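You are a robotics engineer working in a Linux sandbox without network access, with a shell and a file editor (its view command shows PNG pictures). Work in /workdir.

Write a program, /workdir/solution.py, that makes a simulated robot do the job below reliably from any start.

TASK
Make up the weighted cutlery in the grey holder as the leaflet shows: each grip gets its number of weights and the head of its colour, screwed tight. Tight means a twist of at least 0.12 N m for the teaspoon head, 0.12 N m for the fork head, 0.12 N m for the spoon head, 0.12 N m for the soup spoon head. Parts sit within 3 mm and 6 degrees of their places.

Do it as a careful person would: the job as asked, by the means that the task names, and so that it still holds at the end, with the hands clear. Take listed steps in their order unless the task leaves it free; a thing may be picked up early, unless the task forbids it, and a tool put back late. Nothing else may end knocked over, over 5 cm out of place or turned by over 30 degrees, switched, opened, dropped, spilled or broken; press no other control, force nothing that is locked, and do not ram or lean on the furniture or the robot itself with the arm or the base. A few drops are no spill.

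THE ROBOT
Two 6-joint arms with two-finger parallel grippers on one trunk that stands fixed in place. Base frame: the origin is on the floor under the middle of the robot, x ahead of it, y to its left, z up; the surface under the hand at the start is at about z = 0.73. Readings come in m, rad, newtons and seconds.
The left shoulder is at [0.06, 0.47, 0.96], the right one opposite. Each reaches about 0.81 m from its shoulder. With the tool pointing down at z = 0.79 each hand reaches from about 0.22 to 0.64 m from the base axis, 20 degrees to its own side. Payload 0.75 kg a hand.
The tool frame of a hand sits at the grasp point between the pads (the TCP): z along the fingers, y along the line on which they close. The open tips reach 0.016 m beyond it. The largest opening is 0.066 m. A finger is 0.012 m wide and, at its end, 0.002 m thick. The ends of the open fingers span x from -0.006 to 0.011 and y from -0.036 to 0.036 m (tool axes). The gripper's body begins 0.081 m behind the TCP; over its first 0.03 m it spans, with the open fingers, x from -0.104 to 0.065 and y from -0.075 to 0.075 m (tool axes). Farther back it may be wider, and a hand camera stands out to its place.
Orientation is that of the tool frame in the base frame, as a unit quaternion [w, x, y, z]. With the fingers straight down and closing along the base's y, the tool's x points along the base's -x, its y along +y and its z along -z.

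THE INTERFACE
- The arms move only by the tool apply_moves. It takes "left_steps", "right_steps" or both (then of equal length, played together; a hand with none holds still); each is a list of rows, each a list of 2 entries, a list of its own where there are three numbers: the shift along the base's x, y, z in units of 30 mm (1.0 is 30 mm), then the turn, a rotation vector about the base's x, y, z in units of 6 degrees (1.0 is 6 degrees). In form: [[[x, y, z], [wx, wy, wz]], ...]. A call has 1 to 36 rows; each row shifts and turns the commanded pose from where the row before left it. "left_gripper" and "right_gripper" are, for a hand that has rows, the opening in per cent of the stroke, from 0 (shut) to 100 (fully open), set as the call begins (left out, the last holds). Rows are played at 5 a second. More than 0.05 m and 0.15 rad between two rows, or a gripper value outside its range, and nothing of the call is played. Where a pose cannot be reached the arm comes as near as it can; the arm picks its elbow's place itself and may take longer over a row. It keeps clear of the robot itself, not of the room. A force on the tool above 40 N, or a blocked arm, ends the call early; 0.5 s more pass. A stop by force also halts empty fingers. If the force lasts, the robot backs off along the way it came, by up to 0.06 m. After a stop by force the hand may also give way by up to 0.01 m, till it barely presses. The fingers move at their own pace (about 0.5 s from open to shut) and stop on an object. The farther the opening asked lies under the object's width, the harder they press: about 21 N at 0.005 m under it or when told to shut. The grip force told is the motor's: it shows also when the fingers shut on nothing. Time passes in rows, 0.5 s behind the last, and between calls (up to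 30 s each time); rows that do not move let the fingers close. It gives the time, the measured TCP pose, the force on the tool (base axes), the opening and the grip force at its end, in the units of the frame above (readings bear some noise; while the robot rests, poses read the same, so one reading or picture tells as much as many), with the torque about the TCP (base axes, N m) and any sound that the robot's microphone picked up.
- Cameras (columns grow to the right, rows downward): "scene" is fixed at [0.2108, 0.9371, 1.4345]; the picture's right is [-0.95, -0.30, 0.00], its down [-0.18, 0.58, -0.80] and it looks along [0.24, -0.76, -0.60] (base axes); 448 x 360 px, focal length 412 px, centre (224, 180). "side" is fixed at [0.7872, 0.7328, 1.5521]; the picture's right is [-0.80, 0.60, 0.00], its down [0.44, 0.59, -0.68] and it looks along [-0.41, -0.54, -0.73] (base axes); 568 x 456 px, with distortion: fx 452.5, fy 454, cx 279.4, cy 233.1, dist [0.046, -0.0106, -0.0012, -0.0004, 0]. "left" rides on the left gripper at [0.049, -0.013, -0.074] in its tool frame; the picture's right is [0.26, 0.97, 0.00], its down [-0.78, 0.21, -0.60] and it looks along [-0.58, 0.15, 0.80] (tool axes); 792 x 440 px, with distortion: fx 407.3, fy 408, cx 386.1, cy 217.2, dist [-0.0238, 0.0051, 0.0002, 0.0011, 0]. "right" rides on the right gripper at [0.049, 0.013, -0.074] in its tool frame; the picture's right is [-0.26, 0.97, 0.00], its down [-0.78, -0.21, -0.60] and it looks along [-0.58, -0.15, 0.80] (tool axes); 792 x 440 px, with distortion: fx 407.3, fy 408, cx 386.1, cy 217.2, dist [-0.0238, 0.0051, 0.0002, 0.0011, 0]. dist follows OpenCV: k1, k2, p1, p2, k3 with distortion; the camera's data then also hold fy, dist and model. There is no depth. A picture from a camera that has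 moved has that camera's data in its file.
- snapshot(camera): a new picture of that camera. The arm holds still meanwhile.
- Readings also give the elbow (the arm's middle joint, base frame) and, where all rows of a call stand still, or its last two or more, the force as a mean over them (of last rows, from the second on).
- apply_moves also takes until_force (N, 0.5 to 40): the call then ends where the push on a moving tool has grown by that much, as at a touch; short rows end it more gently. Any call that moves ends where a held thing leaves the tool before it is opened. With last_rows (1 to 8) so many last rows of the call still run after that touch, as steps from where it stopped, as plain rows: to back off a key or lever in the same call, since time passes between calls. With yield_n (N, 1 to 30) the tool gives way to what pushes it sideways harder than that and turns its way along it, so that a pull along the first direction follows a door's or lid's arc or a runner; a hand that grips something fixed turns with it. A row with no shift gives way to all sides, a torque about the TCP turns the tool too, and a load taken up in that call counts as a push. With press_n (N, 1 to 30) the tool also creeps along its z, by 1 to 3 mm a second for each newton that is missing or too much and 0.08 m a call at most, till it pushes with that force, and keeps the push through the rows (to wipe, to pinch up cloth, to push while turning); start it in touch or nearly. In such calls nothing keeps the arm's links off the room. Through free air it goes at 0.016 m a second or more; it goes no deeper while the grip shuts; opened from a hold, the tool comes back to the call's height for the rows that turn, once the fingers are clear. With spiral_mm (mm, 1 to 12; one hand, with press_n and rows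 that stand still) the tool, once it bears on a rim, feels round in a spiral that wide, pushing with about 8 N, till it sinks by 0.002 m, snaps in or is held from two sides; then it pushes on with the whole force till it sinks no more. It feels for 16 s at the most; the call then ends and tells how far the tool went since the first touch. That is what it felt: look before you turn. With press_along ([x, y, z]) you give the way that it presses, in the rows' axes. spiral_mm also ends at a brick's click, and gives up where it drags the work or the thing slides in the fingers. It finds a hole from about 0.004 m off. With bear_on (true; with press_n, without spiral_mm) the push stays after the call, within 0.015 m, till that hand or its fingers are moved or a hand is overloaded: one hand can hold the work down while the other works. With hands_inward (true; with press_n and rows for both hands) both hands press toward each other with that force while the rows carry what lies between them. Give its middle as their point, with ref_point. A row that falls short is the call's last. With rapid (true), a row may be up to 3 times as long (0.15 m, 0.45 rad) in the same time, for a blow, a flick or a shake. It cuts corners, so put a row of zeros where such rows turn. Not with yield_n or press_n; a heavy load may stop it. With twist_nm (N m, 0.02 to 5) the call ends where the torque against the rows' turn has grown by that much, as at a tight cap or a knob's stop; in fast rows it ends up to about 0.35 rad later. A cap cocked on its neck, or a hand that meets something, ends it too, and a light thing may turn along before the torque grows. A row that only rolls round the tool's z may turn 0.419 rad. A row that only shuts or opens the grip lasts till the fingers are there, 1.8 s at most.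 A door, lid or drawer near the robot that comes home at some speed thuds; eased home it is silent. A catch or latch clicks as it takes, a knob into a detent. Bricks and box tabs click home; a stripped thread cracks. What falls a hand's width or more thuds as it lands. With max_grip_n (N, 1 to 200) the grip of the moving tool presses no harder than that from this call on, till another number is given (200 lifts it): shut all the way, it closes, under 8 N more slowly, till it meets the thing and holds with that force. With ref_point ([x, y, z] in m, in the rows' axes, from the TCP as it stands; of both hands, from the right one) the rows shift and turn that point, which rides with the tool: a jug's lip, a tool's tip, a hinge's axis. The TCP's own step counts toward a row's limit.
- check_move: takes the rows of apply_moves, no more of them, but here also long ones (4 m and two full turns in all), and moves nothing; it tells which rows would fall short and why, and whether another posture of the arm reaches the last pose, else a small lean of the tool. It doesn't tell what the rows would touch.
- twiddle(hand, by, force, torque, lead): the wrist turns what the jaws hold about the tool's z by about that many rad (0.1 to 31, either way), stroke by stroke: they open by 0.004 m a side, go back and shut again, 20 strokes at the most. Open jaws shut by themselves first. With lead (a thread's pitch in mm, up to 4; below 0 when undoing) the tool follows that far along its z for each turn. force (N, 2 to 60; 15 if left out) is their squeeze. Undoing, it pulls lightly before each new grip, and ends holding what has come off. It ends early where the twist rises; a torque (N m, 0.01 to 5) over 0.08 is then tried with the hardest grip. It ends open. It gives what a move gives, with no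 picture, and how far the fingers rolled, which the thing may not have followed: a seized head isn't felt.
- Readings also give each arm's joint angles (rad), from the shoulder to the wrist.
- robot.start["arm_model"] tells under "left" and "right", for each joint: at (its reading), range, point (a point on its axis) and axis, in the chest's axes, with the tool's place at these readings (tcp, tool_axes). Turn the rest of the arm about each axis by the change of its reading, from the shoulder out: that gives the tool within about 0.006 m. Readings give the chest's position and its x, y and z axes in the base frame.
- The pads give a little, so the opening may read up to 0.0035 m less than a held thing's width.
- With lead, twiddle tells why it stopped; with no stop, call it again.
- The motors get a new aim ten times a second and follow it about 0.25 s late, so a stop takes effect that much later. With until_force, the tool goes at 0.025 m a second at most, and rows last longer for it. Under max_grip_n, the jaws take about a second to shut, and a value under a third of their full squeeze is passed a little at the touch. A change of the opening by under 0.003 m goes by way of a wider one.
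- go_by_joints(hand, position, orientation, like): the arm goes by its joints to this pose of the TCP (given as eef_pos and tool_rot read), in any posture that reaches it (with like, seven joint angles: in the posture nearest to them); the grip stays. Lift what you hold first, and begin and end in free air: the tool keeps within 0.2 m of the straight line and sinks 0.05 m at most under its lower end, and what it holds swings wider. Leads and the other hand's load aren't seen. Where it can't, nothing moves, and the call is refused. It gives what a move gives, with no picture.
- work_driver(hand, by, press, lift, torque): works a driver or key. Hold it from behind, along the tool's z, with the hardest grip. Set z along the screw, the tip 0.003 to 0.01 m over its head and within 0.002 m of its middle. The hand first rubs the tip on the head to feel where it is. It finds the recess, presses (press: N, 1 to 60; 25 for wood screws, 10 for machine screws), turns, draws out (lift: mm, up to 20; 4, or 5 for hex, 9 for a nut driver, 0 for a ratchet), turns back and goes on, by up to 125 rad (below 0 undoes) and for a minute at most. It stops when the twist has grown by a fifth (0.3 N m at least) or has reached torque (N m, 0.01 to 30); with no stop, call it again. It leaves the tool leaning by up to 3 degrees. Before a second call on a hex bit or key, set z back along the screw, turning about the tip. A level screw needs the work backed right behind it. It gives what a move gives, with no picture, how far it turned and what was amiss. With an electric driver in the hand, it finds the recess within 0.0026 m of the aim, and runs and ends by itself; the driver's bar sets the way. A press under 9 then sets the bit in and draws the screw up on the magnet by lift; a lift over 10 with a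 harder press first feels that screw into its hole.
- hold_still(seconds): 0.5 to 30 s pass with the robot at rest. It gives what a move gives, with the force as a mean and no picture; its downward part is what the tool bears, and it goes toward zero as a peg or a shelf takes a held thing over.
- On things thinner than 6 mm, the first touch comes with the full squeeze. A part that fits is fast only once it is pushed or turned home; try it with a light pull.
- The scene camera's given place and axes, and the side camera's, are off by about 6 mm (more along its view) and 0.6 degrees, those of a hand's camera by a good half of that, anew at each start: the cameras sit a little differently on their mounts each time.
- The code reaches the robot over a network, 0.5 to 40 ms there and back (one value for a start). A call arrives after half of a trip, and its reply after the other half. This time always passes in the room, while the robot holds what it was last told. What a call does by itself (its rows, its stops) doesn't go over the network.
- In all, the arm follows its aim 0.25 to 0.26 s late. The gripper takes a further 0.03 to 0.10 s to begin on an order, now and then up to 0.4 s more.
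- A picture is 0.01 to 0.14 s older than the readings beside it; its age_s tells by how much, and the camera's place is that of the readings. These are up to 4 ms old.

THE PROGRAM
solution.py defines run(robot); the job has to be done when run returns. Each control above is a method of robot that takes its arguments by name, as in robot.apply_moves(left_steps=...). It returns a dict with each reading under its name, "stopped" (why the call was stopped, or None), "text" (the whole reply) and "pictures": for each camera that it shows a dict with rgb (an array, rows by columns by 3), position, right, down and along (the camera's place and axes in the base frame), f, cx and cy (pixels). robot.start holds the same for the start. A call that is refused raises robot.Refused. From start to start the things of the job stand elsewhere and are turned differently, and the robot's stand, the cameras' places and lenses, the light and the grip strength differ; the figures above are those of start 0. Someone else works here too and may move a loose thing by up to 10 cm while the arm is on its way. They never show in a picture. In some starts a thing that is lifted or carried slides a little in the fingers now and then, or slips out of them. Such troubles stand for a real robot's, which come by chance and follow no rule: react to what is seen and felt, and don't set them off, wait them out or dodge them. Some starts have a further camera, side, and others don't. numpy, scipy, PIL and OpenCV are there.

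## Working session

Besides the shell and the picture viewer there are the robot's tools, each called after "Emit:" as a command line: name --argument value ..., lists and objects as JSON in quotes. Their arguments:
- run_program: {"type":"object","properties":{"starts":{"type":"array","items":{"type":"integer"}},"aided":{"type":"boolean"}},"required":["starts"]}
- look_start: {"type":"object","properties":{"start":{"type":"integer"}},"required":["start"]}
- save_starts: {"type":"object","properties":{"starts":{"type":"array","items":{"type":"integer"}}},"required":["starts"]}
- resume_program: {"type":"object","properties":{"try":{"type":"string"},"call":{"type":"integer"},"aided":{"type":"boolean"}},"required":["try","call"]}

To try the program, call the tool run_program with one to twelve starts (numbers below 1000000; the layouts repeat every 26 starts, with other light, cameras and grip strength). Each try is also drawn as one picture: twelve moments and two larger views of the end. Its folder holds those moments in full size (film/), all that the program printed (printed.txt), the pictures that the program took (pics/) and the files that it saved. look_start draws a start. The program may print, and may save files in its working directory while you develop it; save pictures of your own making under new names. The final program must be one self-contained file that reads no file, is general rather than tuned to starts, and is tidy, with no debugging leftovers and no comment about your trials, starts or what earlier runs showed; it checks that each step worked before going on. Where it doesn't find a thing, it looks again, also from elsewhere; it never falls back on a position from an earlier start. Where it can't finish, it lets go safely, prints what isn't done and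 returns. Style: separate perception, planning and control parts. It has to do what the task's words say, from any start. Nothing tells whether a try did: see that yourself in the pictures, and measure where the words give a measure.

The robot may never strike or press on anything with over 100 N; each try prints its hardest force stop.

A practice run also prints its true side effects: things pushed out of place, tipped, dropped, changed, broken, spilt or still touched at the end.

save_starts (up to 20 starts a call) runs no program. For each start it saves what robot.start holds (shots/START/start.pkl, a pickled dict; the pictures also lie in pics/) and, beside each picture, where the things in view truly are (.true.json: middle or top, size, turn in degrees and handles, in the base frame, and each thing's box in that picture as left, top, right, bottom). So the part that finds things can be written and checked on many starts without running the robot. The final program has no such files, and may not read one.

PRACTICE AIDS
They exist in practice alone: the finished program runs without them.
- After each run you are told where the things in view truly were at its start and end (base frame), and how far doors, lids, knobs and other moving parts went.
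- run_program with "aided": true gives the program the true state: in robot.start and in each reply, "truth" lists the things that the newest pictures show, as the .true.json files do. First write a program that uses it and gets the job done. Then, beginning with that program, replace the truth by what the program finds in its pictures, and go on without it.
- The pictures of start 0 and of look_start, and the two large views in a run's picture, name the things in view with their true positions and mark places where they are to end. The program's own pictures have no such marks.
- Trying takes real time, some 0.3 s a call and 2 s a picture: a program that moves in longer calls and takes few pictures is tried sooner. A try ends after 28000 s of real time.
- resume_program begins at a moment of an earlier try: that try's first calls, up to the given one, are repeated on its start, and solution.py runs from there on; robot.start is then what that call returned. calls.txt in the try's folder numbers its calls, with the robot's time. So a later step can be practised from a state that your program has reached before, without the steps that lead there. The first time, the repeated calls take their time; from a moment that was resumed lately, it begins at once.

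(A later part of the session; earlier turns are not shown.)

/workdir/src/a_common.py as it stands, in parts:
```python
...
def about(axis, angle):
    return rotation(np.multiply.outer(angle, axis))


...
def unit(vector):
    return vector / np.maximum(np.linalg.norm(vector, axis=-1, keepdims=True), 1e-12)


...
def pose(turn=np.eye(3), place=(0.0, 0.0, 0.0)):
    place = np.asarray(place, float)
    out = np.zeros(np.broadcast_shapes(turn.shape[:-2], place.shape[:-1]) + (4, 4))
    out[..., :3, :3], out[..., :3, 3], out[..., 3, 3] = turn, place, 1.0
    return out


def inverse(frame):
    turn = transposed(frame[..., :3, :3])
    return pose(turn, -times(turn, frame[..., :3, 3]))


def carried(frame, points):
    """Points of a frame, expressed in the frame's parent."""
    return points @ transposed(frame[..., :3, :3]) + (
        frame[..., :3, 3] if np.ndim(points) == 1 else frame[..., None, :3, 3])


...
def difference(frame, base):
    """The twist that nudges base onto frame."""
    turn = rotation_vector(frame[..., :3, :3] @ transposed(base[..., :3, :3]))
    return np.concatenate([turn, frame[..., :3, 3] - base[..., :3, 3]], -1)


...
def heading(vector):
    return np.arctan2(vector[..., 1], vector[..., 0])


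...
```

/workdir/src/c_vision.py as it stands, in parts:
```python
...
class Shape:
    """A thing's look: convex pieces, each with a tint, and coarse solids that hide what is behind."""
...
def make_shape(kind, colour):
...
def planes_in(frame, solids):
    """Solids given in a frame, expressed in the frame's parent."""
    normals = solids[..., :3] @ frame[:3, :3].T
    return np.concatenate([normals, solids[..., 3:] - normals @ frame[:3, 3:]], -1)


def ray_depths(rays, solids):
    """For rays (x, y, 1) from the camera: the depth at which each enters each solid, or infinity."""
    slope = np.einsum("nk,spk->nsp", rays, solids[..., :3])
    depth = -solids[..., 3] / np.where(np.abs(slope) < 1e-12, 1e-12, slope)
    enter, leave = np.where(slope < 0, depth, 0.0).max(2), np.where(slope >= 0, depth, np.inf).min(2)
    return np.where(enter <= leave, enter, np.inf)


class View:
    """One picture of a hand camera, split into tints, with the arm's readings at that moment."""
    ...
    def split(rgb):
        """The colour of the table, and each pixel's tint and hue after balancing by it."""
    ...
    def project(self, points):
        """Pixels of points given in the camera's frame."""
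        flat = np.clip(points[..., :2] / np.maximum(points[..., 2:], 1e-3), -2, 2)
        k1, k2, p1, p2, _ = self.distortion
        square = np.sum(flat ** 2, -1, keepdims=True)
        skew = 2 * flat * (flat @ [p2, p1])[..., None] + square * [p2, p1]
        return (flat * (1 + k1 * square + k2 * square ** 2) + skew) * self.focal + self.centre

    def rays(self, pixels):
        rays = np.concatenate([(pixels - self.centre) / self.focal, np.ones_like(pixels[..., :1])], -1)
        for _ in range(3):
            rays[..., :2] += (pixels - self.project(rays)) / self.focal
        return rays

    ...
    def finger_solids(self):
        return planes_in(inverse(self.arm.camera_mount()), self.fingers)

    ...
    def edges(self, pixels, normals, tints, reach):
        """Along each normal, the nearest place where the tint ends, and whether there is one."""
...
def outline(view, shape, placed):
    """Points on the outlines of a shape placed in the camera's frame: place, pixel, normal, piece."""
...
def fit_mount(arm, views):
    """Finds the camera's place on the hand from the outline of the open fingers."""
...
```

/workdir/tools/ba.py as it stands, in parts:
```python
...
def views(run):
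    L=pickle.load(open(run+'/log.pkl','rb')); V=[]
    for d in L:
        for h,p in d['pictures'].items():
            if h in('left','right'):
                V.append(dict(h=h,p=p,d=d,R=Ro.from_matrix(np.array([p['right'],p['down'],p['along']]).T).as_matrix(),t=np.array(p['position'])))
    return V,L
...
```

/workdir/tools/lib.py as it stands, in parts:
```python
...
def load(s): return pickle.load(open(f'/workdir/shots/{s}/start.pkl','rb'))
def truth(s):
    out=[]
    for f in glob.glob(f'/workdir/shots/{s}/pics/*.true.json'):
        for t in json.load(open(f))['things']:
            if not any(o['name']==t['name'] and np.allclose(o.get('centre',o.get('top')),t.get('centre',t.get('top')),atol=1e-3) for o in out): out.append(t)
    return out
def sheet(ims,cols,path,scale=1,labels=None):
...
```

View /workdir/start0/pics/000_scene.png

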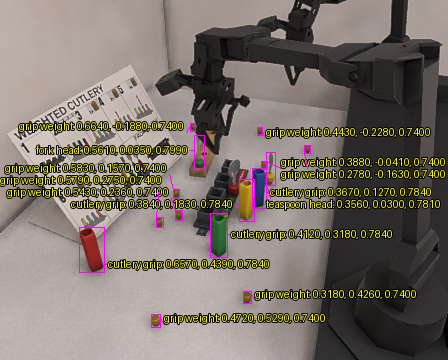

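View /workdir/start0/pics/000_left.png

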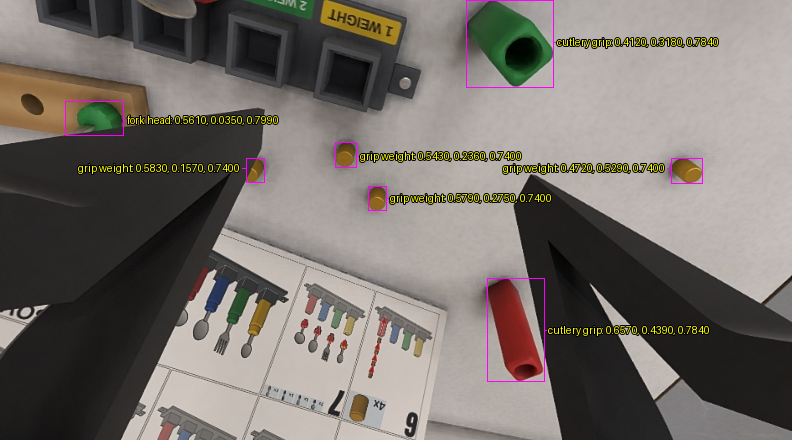

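```bash
cd /workdir && ls runs/005_start22 runs/005_start22/pics | head -50; python3 -c "
import sys; sys.path.insert(0,'tools')
from lib import *
for t in truth(0): print(t)
L=pickle.load(open('runs/005_start22/log.pkl','rb'))
print([(i,l['tag'],list(l['pictures'])) for i,l in enumerate(L) if l['pictures']])
"
```

```text
runs/005_start22:
calls.txt
film
film.png
log.pkl
pics
printed.txt
solution.py

runs/005_start22/pics:
000_left.json
000_left.png
000_right.json
000_right.png
000_scene.json
000_scene.png
000_side.json
000_side.png
006_left.json
006_left.png
008_left.json
008_left.png
010_left.json
010_left.png
013_left.json
013_left.png
015_left.json
015_left.png
017_left.json
017_left.png
021_right.json
021_right.png
023_right.json
023_right.png
025_right.json
025_right.png
027_right.json
027_right.png
030_right.json
030_right.png
032_right.json
032_right.png
038_right.json
038_right.png
043_right.json
043_right.png
048_right.json
048_right.png
053_right.json
053_right.png
{'name': 'cutlery grip', 'centre': [0.384, 0.183, 0.784], 'size': [0.028, 0.028, 0.108], 'yaw': -23.0, 'tilt': 0, 'foot_top_z': [0.73, 0.838], 'box': [271, 223, 285, 263]}
{'name': 'grip weight', 'centre': [0.443, -0.228, 0.74], 'size': [0.016, 0.016, 0.02], 'yaw': -121.0, 'tilt': 0, 'foot_top_z': [0.73, 0.75], 'box': [169, 170, 176, 179]}
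{'name': 'cutlery grip', 'centre': [0.412, 0.318, 0.784], 'size': [0.028, 0.028, 0.108], 'yaw': -119.0, 'tilt': 0, 'foot_top_z': [0.73, 0.838], 'box': [298, 267, 315, 308]}
{'name': 'grip weight', 'centre': [0.543, 0.236, 0.74], 'size': [0.016, 0.016, 0.02], 'yaw': 174.0, 'tilt': 0, 'foot_top_z': [0.73, 0.75], 'box': [228, 300, 237, 312]}
{'name': 'grip weight', 'centre': [0.664, -0.188, 0.74], 'size': [0.016, 0.016, 0.02], 'yaw': 42.0, 'tilt': 0, 'foot_top_z': [0.73, 0.75], 'box': [96, 212, 105, 222]}
{'name': 'cutlery grip', 'centre': [0.367, 0.127, 0.784], 'size': [0.028, 0.028, 0.108], 'yaw': 34.0, 'tilt': 0, 'foot_top_z': [0.73, 0.838], 'box': [262, 205, 276, 245]}
{'name': 'grip weight', 'centre': [0.318, 0.426, 0.74], 'size': [0.016, 0.016, 0.02], 'yaw': -53.0, 'tilt': 0, 'foot_top_z': [0.73, 0.75], 'box': [368, 307, 377, 318]}
{'name': 'grip weight', 'centre': [0.388, -0.041, 0.74], 'size': [0.016, 0.016, 0.02], 'yaw': -118.0, 'tilt': 0, 'foot_top_z': [0.73, 0.75], 'box': [222, 199, 229, 208]}
{'name': 'grip weight', 'centre': [0.472, 0.529, 0.74], 'size': [0.016, 0.016, 0.02], 'yaw': 69.0, 'tilt': 0, 'foot_top_z': [0.73, 0.75], 'box': [348, 388, 357, 401]}
{'name': 'cutlery grip', 'centre': [0.657, 0.439, 0.784], 'size': [0.028, 0.028, 0.108], 'yaw': -129.0, 'tilt': 0, 'foot_top_z': [0.73, 0.838], 'box': [227, 385, 249, 426]}
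{'name': 'grip weight', 'centre': [0.576, -0.228, 0.74], 'size': [0.016, 0.016, 0.02], 'yaw': 152.0, 'tilt': 0, 'foot_top_z': [0.73, 0.75], 'box': [123, 189, 131, 199]}
{'name': 'grip weight', 'centre': [0.579, 0.275, 0.74], 'size': [0.016, 0.016, 0.02], 'yaw': 40.0, 'tilt': 0, 'foot_top_z': [0.73, 0.75], 'box': [224, 321, 232, 334]}
{'name': 'grip weight', 'centre': [0.278, -0.163, 0.74], 'size': [0.016, 0.016, 0.02], 'yaw': 180.0, 'tilt': 0, 'foot_top_z': [0.73, 0.75]}
{'name': 'grip weight', 'centre': [0.583, 0.157, 0.74], 'size': [0.016, 0.016, 0.02], 'yaw': 173.0, 'tilt': 0, 'foot_top_z': [0.73, 0.75], 'box': [194, 285, 202, 296]}
{'name': 'teaspoon head', 'centre': [0.356, 0.03, 0.781], 'size': [0.028, 0.028, 0.103], 'yaw': -52.0, 'tilt': 0, 'foot_top_z': [0.73, 0.833], 'box': [245, 186, 257, 219]}
{'name': 'fork head', 'centre': [0.561, 0.035, 0.799], 'size': [0.028, 0.028, 0.123], 'yaw': -84.0, 'tilt': 0, 'foot_top_z': [0.738, 0.861], 'box': [167, 212, 186, 253]}
[(0, 'start', ['scene', 'right', 'left', 'side']), (5, 'fing', ['left']), (7, 'fing', ['left']), (9, 'fing', ['left']), (11, 'fing', ['left']), (13, 'fing', ['left']), (15, 'fing', ['left']), (18, 'fing', ['right']), (20, 'fing', ['right']), (22, 'fing', ['right']), (24, 'fing', ['right']), (26, 'fing', ['right']), (28, 'fing', ['right']), (33, 'part', ['right']), (37, 'part', ['right']), (41, 'part', ['right']), (45, 'part', ['right']), (49, 'part', ['right']), (53, 'part', ['right']), (58, 'part', ['left']), (62, 'part', ['left']), (66, 'part', ['left']), (70, 'part', ['left']), (74, 'part', ['left']), (78, 'part', ['left'])]
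```

```bash
cd /workdir && cat > tools/build.py <<'EOF'
import sys,glob
parts=sorted(glob.glob('/workdir/src/[a-z]_*.py'))
src='\n\n'.join(open(p).read().rstrip('\n')+'\n' for p in parts)
open('/workdir/tmp/sol.py','w').write(src)
if len(sys.argv)>1:
    extra=''.join('\n\n'+open(p).read() for p in sys.argv[1:] if p!='final')
    open('/workdir/solution.py','w').write(src+extra)
print(len(src.splitlines()),'lines')
EOF
python3 tools/build.py; cat tools/ba.py | head -40; python3 - <<'EOF'
import pickle,numpy as np
V,X=pickle.load(open('/workdir/tmp/ba_004_start22.pkl','rb'))
print(len(V),V[0].keys())
L=pickle.load(open('/workdir/runs/004_start22/log.pkl','rb'))
print([ (i,list(l['pictures']),round(l[list(l['pictures'])[0]+'_grip_width'],3)) for i,l in enumerate(L) if l['pictures'] and i>0])
p=[l for l in L[1:] if l['pictures']][0]
print({k:(v if k!='rgb' else v.shape) for k,v in list(p['pictures'].values())[0].items()})
print(p['truth'][0])
EOF
```

```text
598 lines
import sys; sys.path.insert(0,'/workdir/tools')
from lib import *
from scipy.spatial.transform import Rotation as Ro
from scipy.optimize import least_squares
from scipy.sparse import lil_matrix
import scipy.sparse as sp, scipy.sparse.linalg as spl
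np.set_printoptions(precision=2,suppress=True,linewidth=200)
def norm_pts(p,uv):
    K=np.array([[p['f'],0,p['cx']],[0,p['fy'],p['cy']],[0,0,1]])
    return cv2.undistortPoints(np.asarray(uv,float).reshape(-1,1,2)+OFF,K,np.array(p['dist'])).reshape(-1,2)
OFF=float(os.environ.get('OFF',0))
def views(run):
    L=pickle.load(open(run+'/log.pkl','rb')); V=[]
    for d in L:
        for h,p in d['pictures'].items():
            if h in('left','right'):
                V.append(dict(h=h,p=p,d=d,R=Ro.from_matrix(np.array([p['right'],p['down'],p['along']]).T).as_matrix(),t=np.array(p['position'])))
    return V,L
def blobs(p):
    im=p['rgb'].astype(np.float32); hsv=cv2.cvtColor(p['rgb'],cv2.COLOR_RGB2HSV)
    m=((hsv[...,0]>12)&(hsv[...,0]<30)&(hsv[...,1]>140)&(hsv[...,2]>50)).astype(np.uint8)
    m=cv2.morphologyEx(m,cv2.MORPH_CLOSE,np.ones((3,3)))
    n,lab,st,c=cv2.connectedComponentsWithStats(m); out=[]
    for i in range(1,n):
        if st[i,4]<80 or st[i,4]>3000 or st[i,0]<2 or st[i,1]<2 or st[i,0]+st[i,2]>790 or st[i,1]+st[i,3]>438: continue
        b=(lab==i).astype(np.uint8); ring=cv2.dilate(b,np.ones((7,7)))-cv2.dilate(b,np.ones((5,5)))
        if (hsv[...,2][ring>0]<75).mean()>.03: continue
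        if max(st[i,2:4])>1.7*min(st[i,2:4]): continue
        hull=cv2.convexHull(np.argwhere(b)[:,::-1].astype(np.int32)); b[:]=0; cv2.fillConvexPoly(b,hull,1)
        out.append((np.argwhere(b).mean(0)[::-1],b.sum()))
    return out
def run_ba(run):
    V,L=views(run); sift=cv2.SIFT_create(2500,contrastThreshold=0.02)
    W=np.array([t['centre'] for t in L[0]['truth'] if t['name']=='grip weight'])
    for v in V:
        g=cv2.cvtColor(v['p']['rgb'],cv2.COLOR_RGB2GRAY)
        k,d=sift.detectAndCompute(g,None); v['uv']=np.array([a.pt for a in k])-.25; v['des']=d; v['n']=norm_pts(v['p'],v['uv'])
        v['b']=blobs(v['p']); v['bn']=norm_pts(v['p'],[b[0] for b in v['b']]) if v['b'] else np.zeros((0,2))
    bf=cv2.BFMatcher(); par={}
    def find(a):
62 dict_keys(['h', 'p', 'd', 'R', 't', 'b', 'bn', 'Rt', 'tt', 'nobs', 'C'])
[(3, ['left'], 0.0), (5, ['left'], 0.066), (7, ['left'], 0.0), (9, ['left'], 0.066), (11, ['left'], 0.0), (14, ['left'], 0.0), (17, ['left'], 0.0), (19, ['left'], 0.066), (21, ['left'], 0.0), (23, ['left'], 0.066), (25, ['left'], 0.0), (27, ['left'], 0.066), (30, ['left'], 0.066), (33, ['left'], 0.066), (35, ['left'], 0.0), (37, ['left'], 0.066), (39, ['left'], 0.0), (41, ['left'], 0.066), (43, ['left'], 0.0), (46, ['left'], 0.0), (49, ['left'], 0.0), (51, ['left'], 0.066), (53, ['left'], 0.0), (55, ['left'], 0.066), (57, ['left'], 0.0), (59, ['left'], 0.066), (62, ['left'], 0.066), (65, ['left'], 0.066), (67, ['left'], 0.0), (69, ['left'], 0.066), (72, ['right'], 0.0), (74, ['right'], 0.066), (76, ['right'], 0.0), (78, ['right'], 0.066), (80, ['right'], 0.0), (83, ['right'], 0.0), (86, ['right'], 0.0), (88, ['right'], 0.066), (90, ['right'], 0.0), (92, ['right'], 0.066), (94, ['right'], 0.0), (96, ['right'], 0.066), (99, ['right'], 0.066), (102, ['right'],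 0.066), (104, ['right'], 0.0), (106, ['right'], 0.066), (108, ['right'], 0.0), (110, ['right'], 0.066), (112, ['right'], 0.0), (115, ['right'], 0.0), (118, ['right'], 0.0), (120, ['right'], 0.066), (122, ['right'], 0.0), (124, ['right'], 0.066), (126, ['right'], 0.0), (128, ['right'], 0.065), (131, ['right'], 0.065), (134, ['right'], 0.065), (136, ['right'], 0.0), (138, ['right'], 0.066)]
{'position': array([0.389 , 0.2481, 1.0871]), 'right': array([ 0.36  ,  0.9116, -0.1986]), 'down': array([ 0.8564, -0.2384,  0.4579]), 'along': array([ 0.3701, -0.335 , -0.8665]), 'f': 407.3, 'cx': 386.1, 'cy': 217.2, 'fy': 408.0, 'dist': array([-0.0238,  0.0051,  0.0002,  0.0011,  0.    ]), 'model': 'radial', 'age_s': 0.043, 'rgb': (440, 792, 3)}
{'name': 'cutlery grip', 'centre': [0.288, 0.464, 0.784], 'size': [0.028, 0.028, 0.108], 'yaw': 11.0, 'tilt': 0, 'foot_top_z': [0.73, 0.838]}
```

```bash
cd /workdir && cat > tools/off.py <<'EOF'
import sys,os,time; sys.path.insert(0,'/workdir/tools'); sys.path.insert(0,'/workdir/tmp')
os.system('python3 /workdir/tools/build.py >/dev/null')
from lib import *
import sol as S
from sol import *
np.set_printoptions(precision=2,suppress=True,linewidth=200)
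def baviews():
    V,X=pickle.load(open('/workdir/tmp/ba_004_start22.pkl','rb'))
    st=load(22); arms={h:Arm(h,st) for h in HANDS}; out=[]
    for v in V:
        w=View(arms[v['h']],v['d'],v['p']); w.true=pose(v['Rt'],v['tt']); w.nobs=v['nobs']; out.append(w)
    return arms,out,V[0]['d']['truth']
def draw(view,cam,items,sc=1,im=None):
    im=cv2.resize(view.rgb,None,fx=sc,fy=sc,interpolation=cv2.INTER_CUBIC) if im is None else im
    for shape,P in items:
        _,px,n,_=outline(view,shape,inverse(cam)@P)
        for a in px: 
            x,y=((a+.5)*sc-.5).round().astype(int); im[max(y,0):y+1,max(x,0):x+1]=(255,0,255)
    return im
def crop(view,cam,P,shape,half=60,sc=4,items=None):
    c=view.project(carried(inverse(cam)@P,shape.middle)); im=draw(view,cam,items or [(shape,P)],sc)
    im=np.pad(im,((half*sc,)*2,(half*sc,)*2,(0,0))); x,y=(np.clip(c,0,view.size-1)*sc).astype(int)
    return im[y:y+2*half*sc,x:x+2*half*sc]
def fing(view): return (view.finger_solids(),np.full(4,DARK))
EOF
cat > tmp/t1.py <<'EOF'
from off import *
t=time.time(); arms,V,T=baviews(); print('views',time.time()-t)
for h in HANDS:
    t=time.time(); ok=fit_mount(arms[h],[v for v in V if v.arm.hand==h and v.width>.06][:4]); print(h,ok,arms[h].errors[12:15]/DEG,arms[h].errors[15:]/MM,arms[h].mount[:3,3]/MM,time.time()-t)
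ims=[]
for t in T:
    k=t['name'].split()[-1]; c=np.array(t['centre'])
    if k=='grip':
        for col in RECIPE:
            sh=make_shape('grip',col); P=pose(about(EZ,t['yaw']*DEG),[c[0],c[1],.73])
            f=Fit(sh,P,np.r_[1e-4,1e-4,.2,.003,.003,1e-5],[(v,v.true,fing(v)) for v in V if v.nobs>30],4*MM)
            if f.quality>.4: break
    elif k=='weight':
        col='brass'; sh=make_shape('weight',col); P=pose(place=[c[0],c[1],.73]); t0=time.time()
        f=Fit(sh,P,np.r_[1e-4,1e-4,1e-4,.003,.003,1e-5],[(v,v.true,fing(v)) for v in V if v.nobs>30],4*MM)
    else:
        col={'teaspoon':'yellow','fork':'green'}[t['name'].split()[0]]; sh=make_shape('head',col); P=pose(place=[c[0],c[1],t['foot_top_z'][0]])
        f=Fit(sh,P,np.r_[1e-4,1e-4,1e-4,.003,.003,1e-5],[(v,v.true,fing(v)) for v in V if v.nobs>30],4*MM)
    o=np.concatenate([r[1] for r in f.rows]); o=o[abs(o)<1.5]
    print(k,col,c,difference(f.pose,P)*np.r_[[1/DEG]*3,[1000]*3],'q %.2f'%f.quality,f.expected.sum(),'mean %.2f sd %.2f'%(o.mean(),o.std()))
    v=[v for v in V if v.nobs>30][np.argmax(f.expected)]
    ims.append(crop(v,v.true,f.pose,sh,70 if k=='grip' else 35,2 if k=='grip' else 4))
sheet(ims,4,'/workdir/tmp/a.png')
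EOF
cd tools && time python3 ../tmp/t1.py 2>&1 || (cd /workdir && PYTHONPATH=tools python3 tmp/t1.py)
```

```text
Traceback (most recent call last):
  File "/workdir/tools/../tmp/t1.py", line 1, in <module>
    from off import *
ModuleNotFoundError: No module named 'off'
real	0m0.066s
user	0m0.052s
sys	0m0.012s
Traceback (most recent call last):
  File "/workdir/tmp/t1.py", line 1, in <module>
    from off import *
  File "/workdir/tools/off.py", line 3, in <module>
    from lib import *
  File "/workdir/tools/lib.py", line 1, in <module>
    import pickle, json, glob, os, numpy as np, cv2
ModuleNotFoundError: No module named 'cv2'
```

```bash
cd /workdir && echo $PYTHONPATH; cat > py <<'EOF'
#!/bin/bash
PYTHONPATH=/workdir/tools:$PYTHONPATH exec python3 "$@"
EOF
chmod +x py; time ./py tmp/t1.py
```

```text
views 2.0641520023345947
left True [-0.14  0.05 -0.25] [-0.39 -0.57  2.94] [ 46.96 -12.78 -74.78] 0.3215365409851074
right True [-0.22 -0.02  0.18] [-1.66 -2.71  7.04] [ 47.78  13.23 -74.76] 0.2637474536895752
grip yellow [0.29 0.46 0.78] [ 0.   -0.   -4.12 -0.3  -0.58 -0.  ] q 0.95 98 mean -0.14 sd 0.32
weight brass [0.39 0.22 0.74] [-0.   -0.    0.    0.1   0.15 -0.01] q 0.93 440 mean -0.26 sd 0.39
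grip green [0.35 0.44 0.78] [-0.    0.    2.74 -0.23  0.64 -0.  ] q 0.92 198 mean -0.25 sd 0.44
weight brass [0.56 0.26 0.74] [ 0.   -0.    0.   -0.52 -0.36 -0.  ] q 1.00 502 mean -0.15 sd 0.22
weight brass [0.39 0.01 0.74] [ 0.   -0.   -0.    0.04  0.43 -0.01] q 0.98 578 mean -0.22 sd 0.39
grip blue [0.59 0.58 0.78] [ 0.    0.   17.07 -0.12 -0.15 -0.  ] q 0.88 91 mean -0.13 sd 0.36
weight brass [0.58 0.14 0.74] [-0.   -0.    0.   -0.44  0.19 -0.  ] q 0.99 400 mean -0.10 sd 0.22
weight brass [ 0.39 -0.22  0.74] [-0.   -0.   -0.   -0.48  0.36 -0.  ] q 0.96 413 mean -0.25 sd 0.32
weight brass [0.51 0.18 0.74] [-0.   -0.   -0.   -0.16 -0.14 -0.  ] q 0.57 546 mean -0.26 sd 0.40
grip red [0.5  0.33 0.78] [ 0.   -0.   -0.11  0.06 -0.2   0.  ] q 0.78 394 mean -0.44 sd 0.38
weight brass [0.35 0.1  0.74] [ 0.   -0.   -0.   -0.52 -0.54 -0.01] q 0.98 587 mean -0.23 sd 0.42
weight brass [0.44 0.5  0.74] [ 0.   -0.   -0.   -0.39 -0.76 -0.  ] q 0.98 118 mean -0.16 sd 0.25
weight brass [0.53 0.02 0.74] [ 0.   -0.   -0.   -0.03 -0.29 -0.01] q 0.99 618 mean -0.10 sd 0.27
weight brass [0.7  0.32 0.74] [ 0.   -0.   -0.   -0.2  -0.11 -0.  ] q 0.85 356 mean -0.13 sd 0.21
head yellow [ 0.66 -0.3   0.78] [ 0.    0.    0.   -0.38  0.94 -0.  ] q 0.76 402 mean -0.38 sd 0.59
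head green [ 0.56 -0.12  0.8 ] [ 0.   -0.   -0.    0.09  0.09  0.  ] q 0.71 641 mean -0.56 sd 0.51
real	0m12.815s
user	0m12.162s
sys	0m1.092s
```

View /workdir/tmp/a.png

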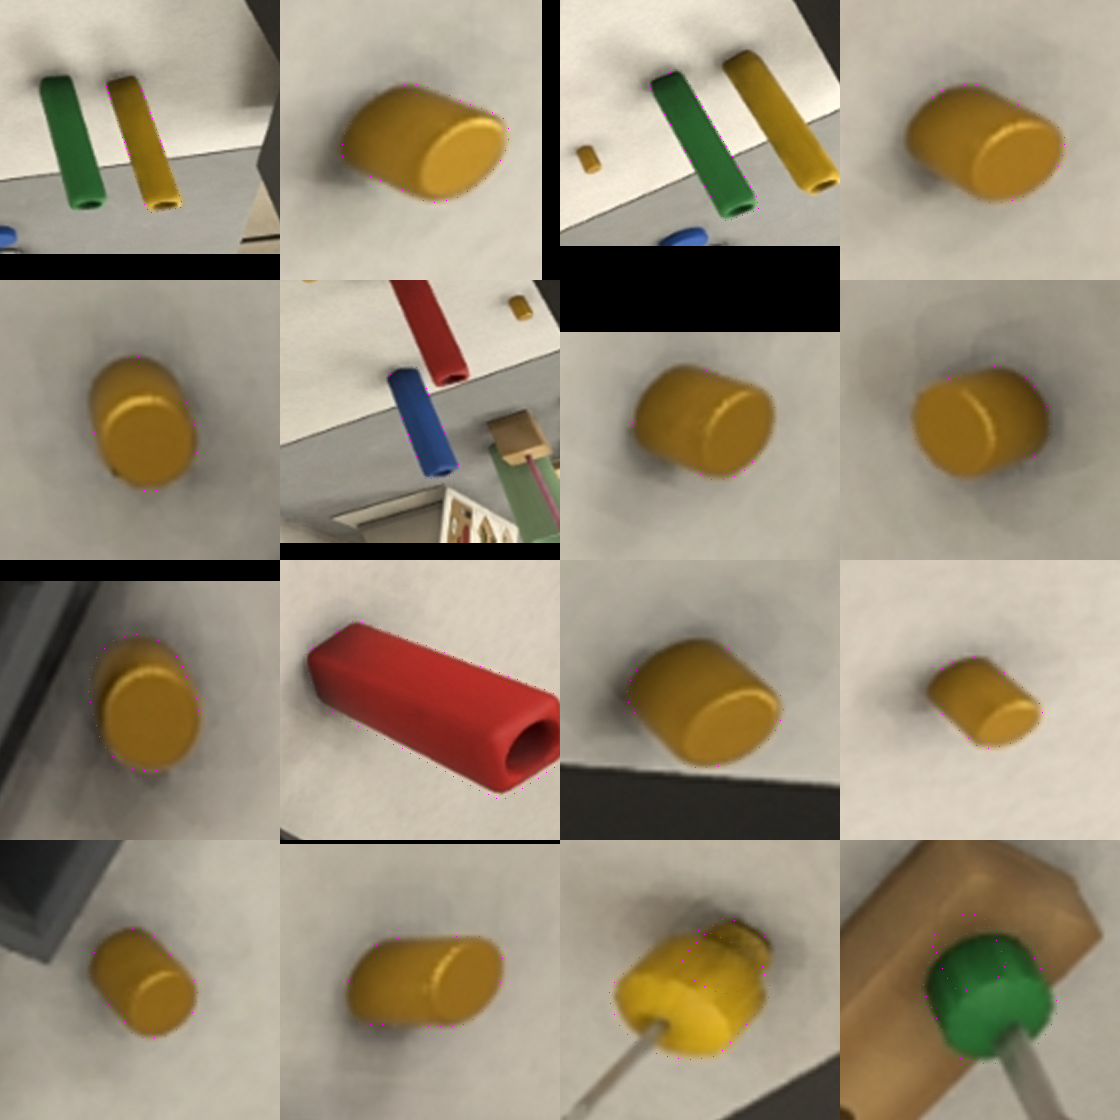

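```bash
cd /workdir && python3 - <<'EOF'
import re
s=open('tools/off.py').read()
s=s.replace("im[max(y,0):y+1,max(x,0):x+1]=(255,0,255)","im[max(y-1,0):y+1,max(x-1,0):x+1]=(255,0,255)")
open('tools/off.py','w').write(s)
EOF
cat > tmp/t2.py <<'EOF'
from off import *
arms,V,T=baviews()
for h in HANDS: fit_mount(arms[h],[v for v in V if v.arm.hand==h and v.width>.06][:4])
V=[v for v in V if v.nobs>30]
sh=make_shape('holder',None); P=pose(place=[.463,.076,.73])
f=Fit(sh,P,np.r_[1e-4,1e-4,.05,.01,.01,1e-5],[(v,v.true,fing(v)) for v in V],4*MM)
print(f.pose[:3,3]*1000,heading(f.pose[:3,0])/DEG,f.quality,f.expected)
o=np.argsort(-f.expected)
ims=[draw(V[i],V[i].true,[(sh,f.pose)],2) for i in o[[0,3]]]
sheet(ims,1,'/workdir/tmp/a.png')
pickle.dump(f.pose,open('/workdir/tmp/holder22.pkl','wb'))
EOF
./py tmp/t2.py
```

```text
[466.99  74.9  730.02] 0.0791697381797932 0.5855403772883561 [358  64 427  59 467 244 369 362 378 491  93 455 380 390 171 425 428 419 136 370 136 255  89  88  91 311 288 337 367 253 348 268 388 391 386 279]
```

View /workdir/tmp/a.png

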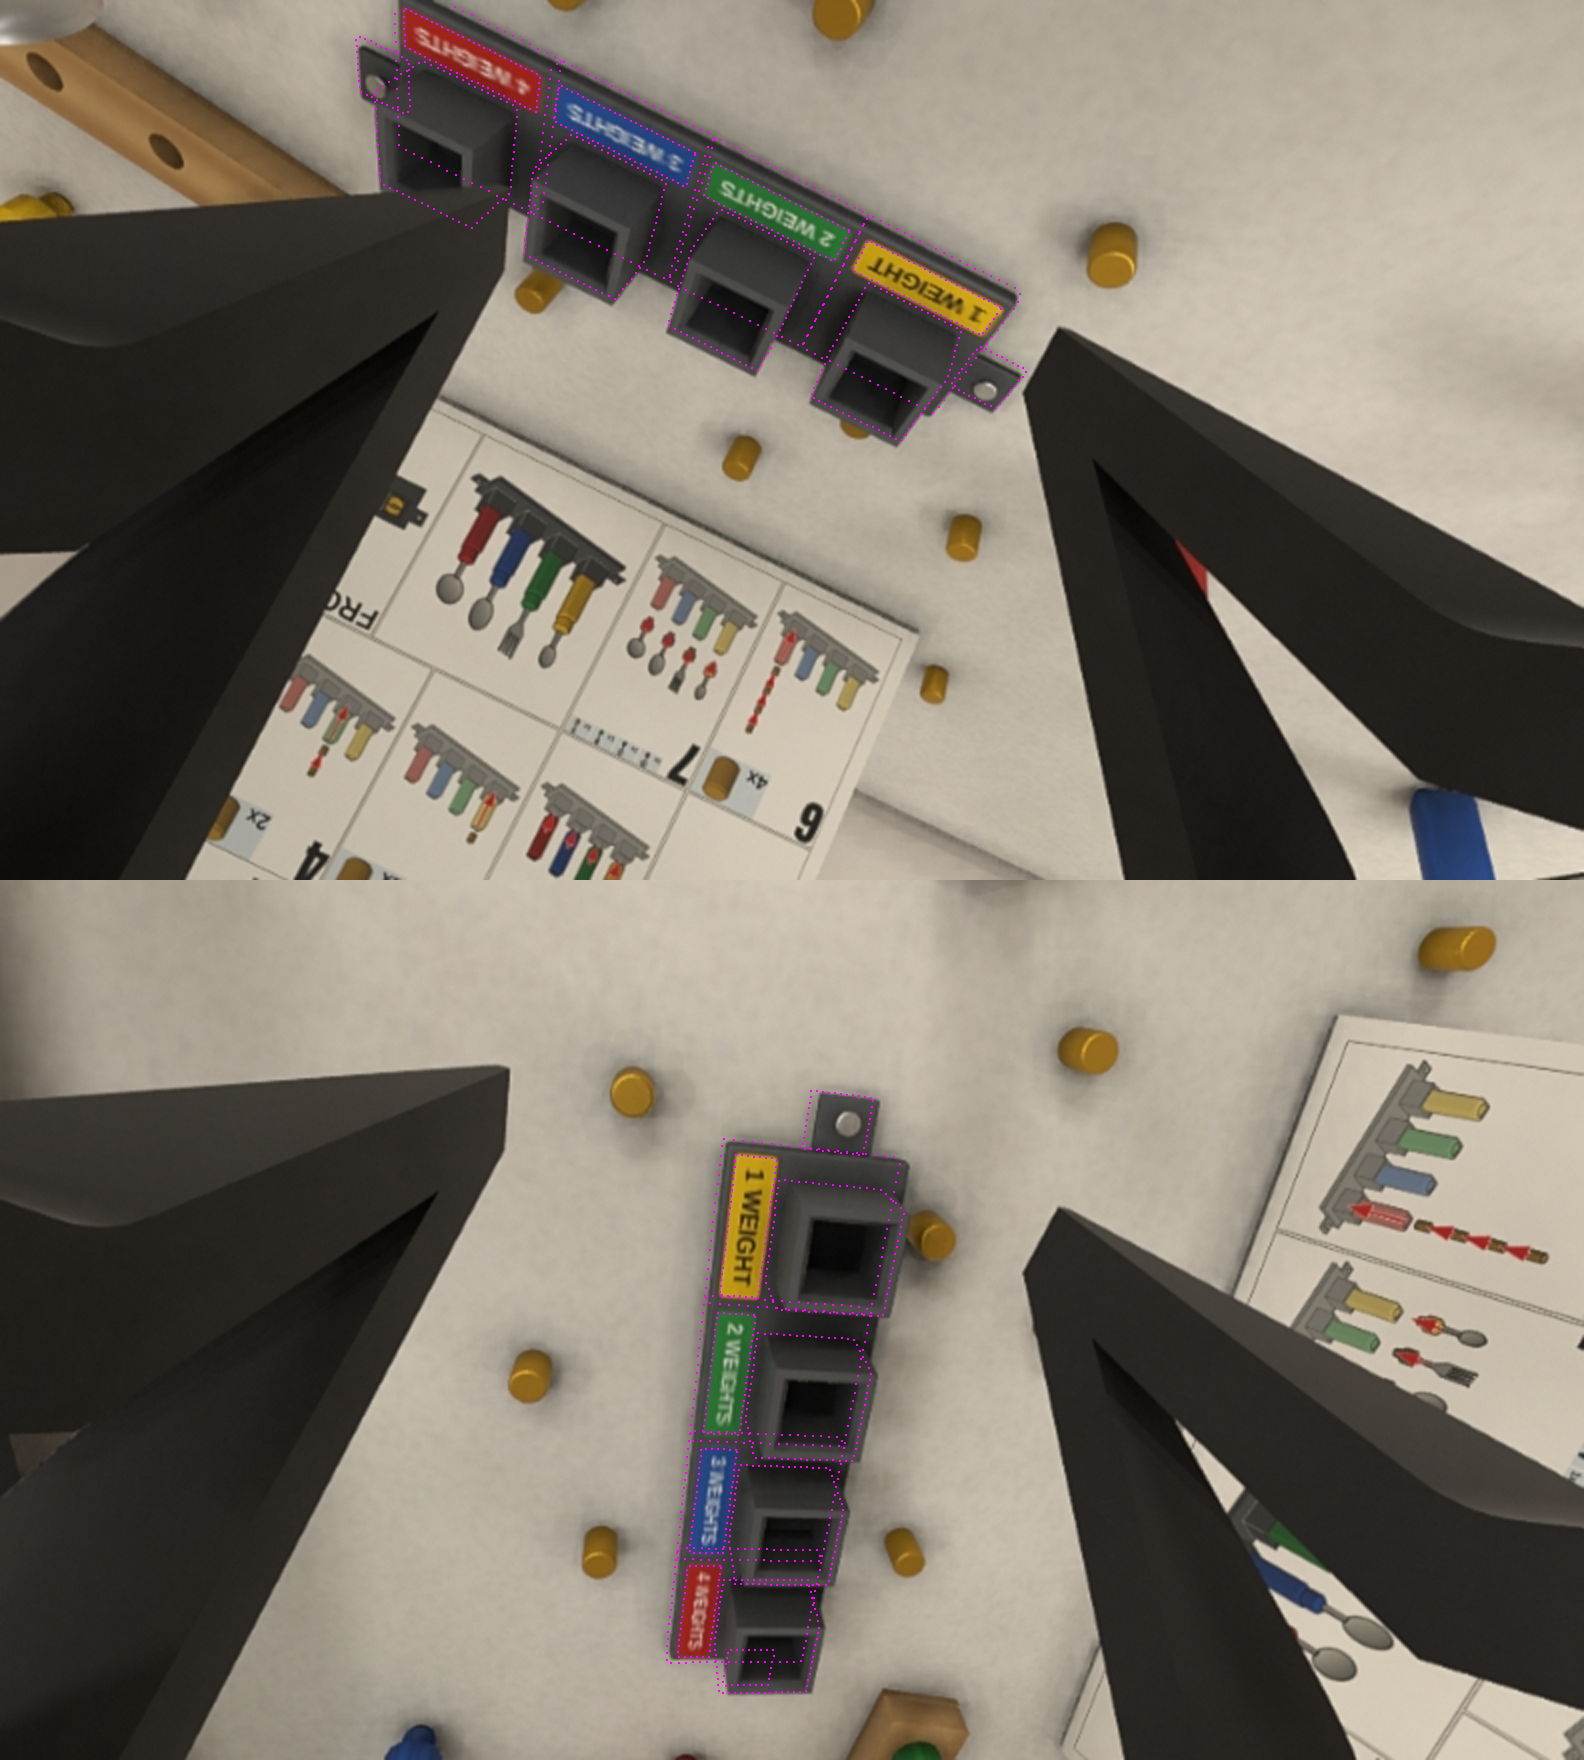

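```bash
cd /workdir && cat > tools/dims.py <<'EOF'
from off import *
from scipy.optimize import least_squares
def collect(view,cam,shape,P,reach):
    placed=inverse(cam)@P; out=[]
    places,pixels,normals,piece=outline(view,shape,placed)
    if not len(places): return None
    others=fing(view)
    solids=np.concatenate([planes_in(placed,shape.solids),others[0]]); tints,own=np.r_[shape.tints,others[1]],shape.tints[piece]
    foreign=np.arange(len(solids))!=piece[:,None]
    beyond=ray_depths(view.rays(pixels+3*normals),solids); within=ray_depths(view.rays(pixels-2*normals),solids)
    hidden=np.minimum(beyond,within)<places[:,2:]*0.975
    merged=np.isfinite(beyond)&((tints==own[:,None])|(own[:,None]==DARK))
    clear=~np.any((hidden|merged)&foreign,1)
    if not clear.any(): return None
    pixels,normals,piece,own=pixels[clear],normals[clear],piece[clear],own[clear]
    off,found=view.edges(pixels,normals,own,reach)
    if not found.any(): return None
    t=(pixels+off[:,None]*normals)[found]; n=normals[found]
    # supporting plane through the eye
    r0=view.rays(t); r1=view.rays(t+np.c_[-n[:,1],n[:,0]]); pl=unit(np.cross(r0,r1)); pl*=np.sign(np.sum(pl[:,:2]*n,1))[:,None]
    return cam,pl,piece[found]
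def resid(C,shape,P):
    out=[]
    for cam,pl,piece in C:
        r=np.zeros(len(pl)); placed=inverse(cam)@P
        for k in np.unique(piece):
            pts=unit(carried(placed,shape.pieces[k][0])); m=piece==k
            r[m]=(pl[m]@pts.T).max(1)*407
        out.append(r)
    return np.concatenate(out)
def fitdims(builds,th,names,reaches=(6,4,3,2)):
    # builds(th)-> list of (shape,pose,views[(view,cam)])
    th0=th.copy()
    for reach in reaches:
        Cs=[[c for c in (collect(v,cam,sh,P,reach) for v,cam in vs) if c] for sh,P,vs in builds(th)]
        fn=lambda t: np.r_[np.concatenate([resid(C,sh,P) for C,(sh,P,_) in zip(Cs,builds(t))])-t[-1],(t-th0)*.05]
        r=least_squares(fn,th,loss='cauchy',f_scale=reach/6,diff_step=None,max_nfev=12,x_scale=1); th=r.x
        print(reach,'n',len(r.fun),'med',np.median(abs(r.fun)).round(3))
    print(' '.join(f'{n}={x:.2f}' for n,x in zip(names,th)))
    return th
EOF
cat > tmp/t2.py <<'EOF'
from dims import *
arms,V,T=baviews()
for h in HANDS: fit_mount(arms[h],[v for v in V if v.arm.hand==h and v.width>.06][:4])
V=[v for v in V if v.nobs>30]
d=dict(x=467,y=75,yaw=0.,pitch=66,side=42,rim=38,top=8,near=44,far=26,end=132,labx=-31,labw=8,labl=29,labz=8,tabx=0.,tabw=12,tabe=154,tabz=3,swell=0.)
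def builds(t):
    p=dict(zip(d,t*MM)); pcs=[(box([p['tabx']-p['tabw'],s*p['end'],0],[p['tabx']+p['tabw'],s*p['tabe'],p['tabz']]),DARK) for s in(-1,1)]
    pcs.append((box([-p['near'],-p['end'],0],[p['far'],p['end'],p['top']]),DARK))
    for k,n in enumerate(RECIPE):
        y=(1.5-k)*p['pitch']; h=p['side']/2
        pcs+=[(box([-h,y-h,p['top']],[h,y+h,p['rim']]),DARK),(box([p['labx']-p['labw'],y-p['labl'],p['labz']],[p['labx']+p['labw'],y+p['labl'],p['labz']]),TINT[n])]
    return [(Shape(pcs),pose(about(EZ,t[2]*DEG),[p['x'],p['y'],.73]),[(v,v.true) for v in V])]
th=fitdims(builds,np.array(list(d.values()),float),list(d))
sh,P,_=builds(th)[0]
sheet([draw(V[i],V[i].true,[(sh,P)],3)[250:1320,750:1650] for i in (2,11)],2,'/workdir/tmp/a.png')
EOF
time ./py tmp/t2.py
```

```text
6 n 8870 med 0.154
4 n 8964 med 0.139
3 n 8700 med 0.128
2 n 8382 med 0.121
x=469.98 y=74.93 yaw=0.06 pitch=65.95 side=40.79 rim=39.31 top=6.29 near=45.32 far=27.65 end=131.69 labx=-34.14 labw=8.22 labl=29.47 labz=8.08 tabx=-0.01 tabw=11.78 tabe=153.70 tabz=3.05 swell=-0.09
real	0m24.269s
user	0m27.118s
sys	0m0.895s
```

View /workdir/tmp/a.png

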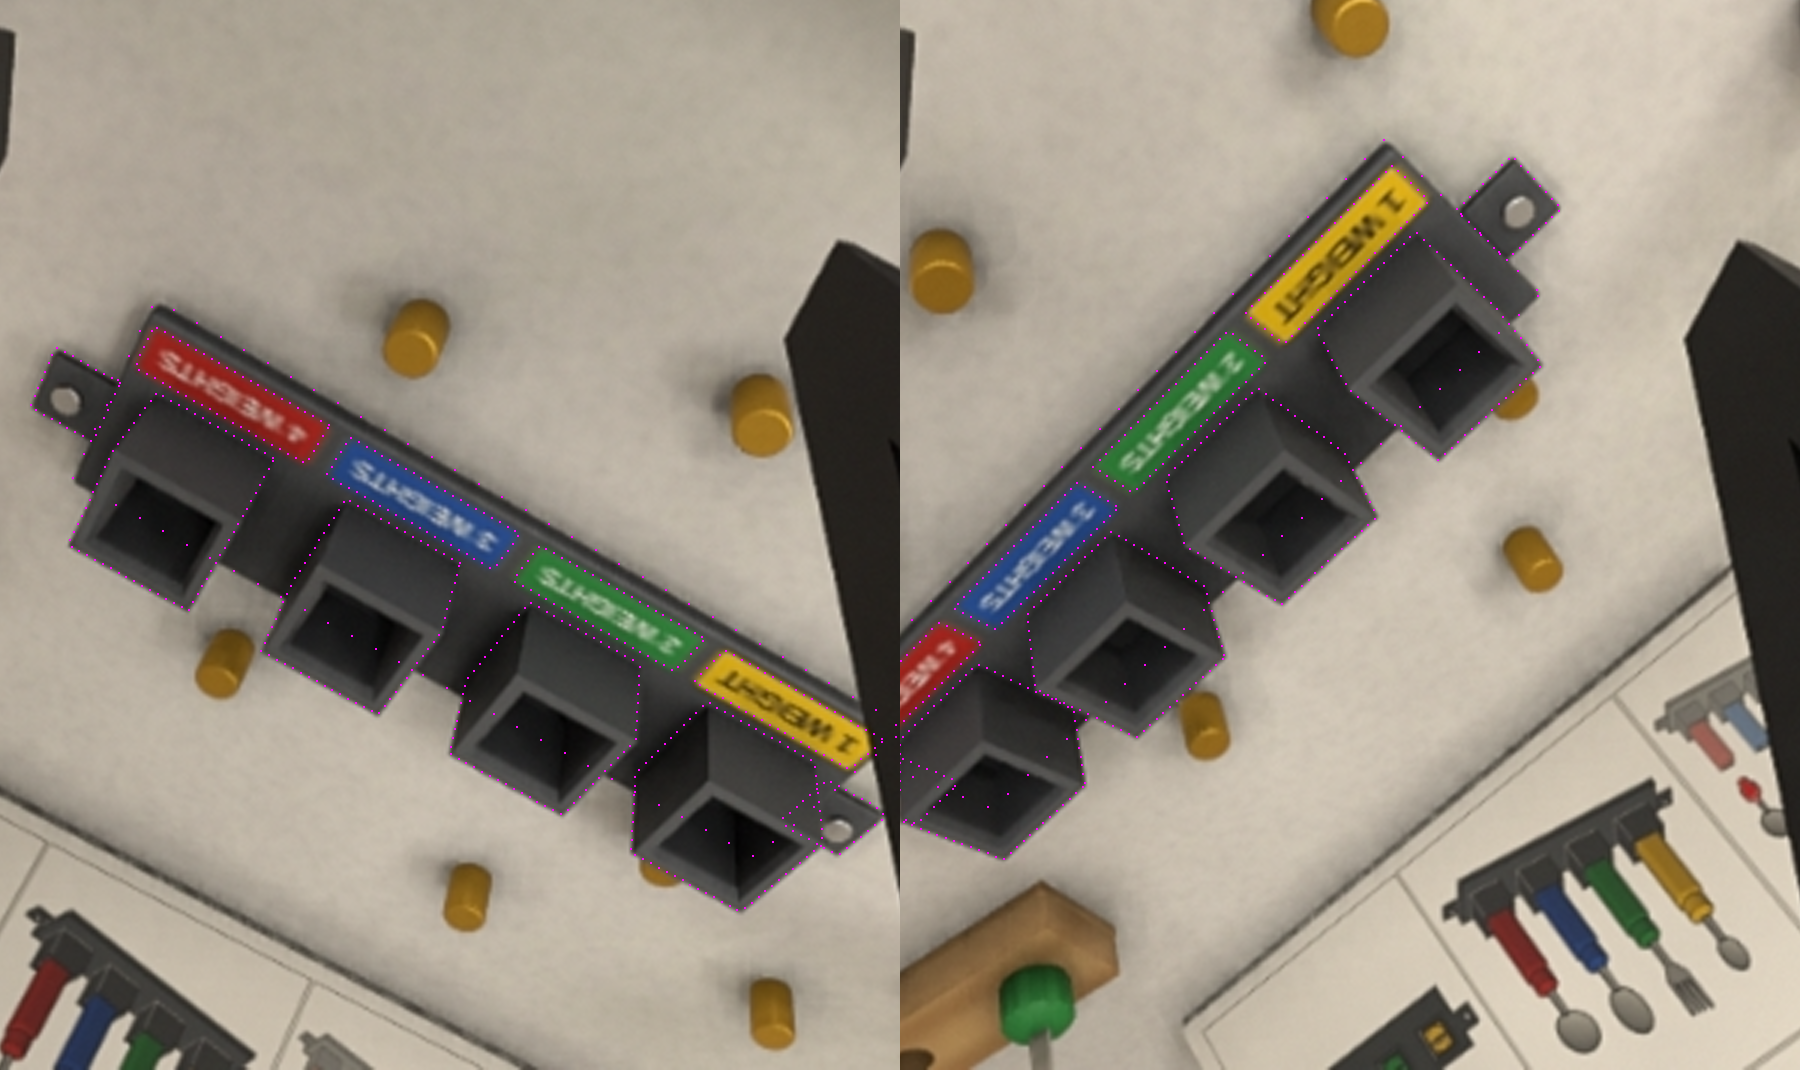

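```bash
cd /workdir
cat > tmp/t3.py <<'EOF'
from dims import *
L=pickle.load(open('/workdir/runs/005_start22/log.pkl','rb'))
ims=[list(l['pictures'].values())[0]['rgb'] for l in L if l['tag']=='part' and l['pictures']]
sheet(ims[:6],2,'/workdir/tmp/a.png')
EOF
./py tmp/t3.py
```

```text
(no output)
```

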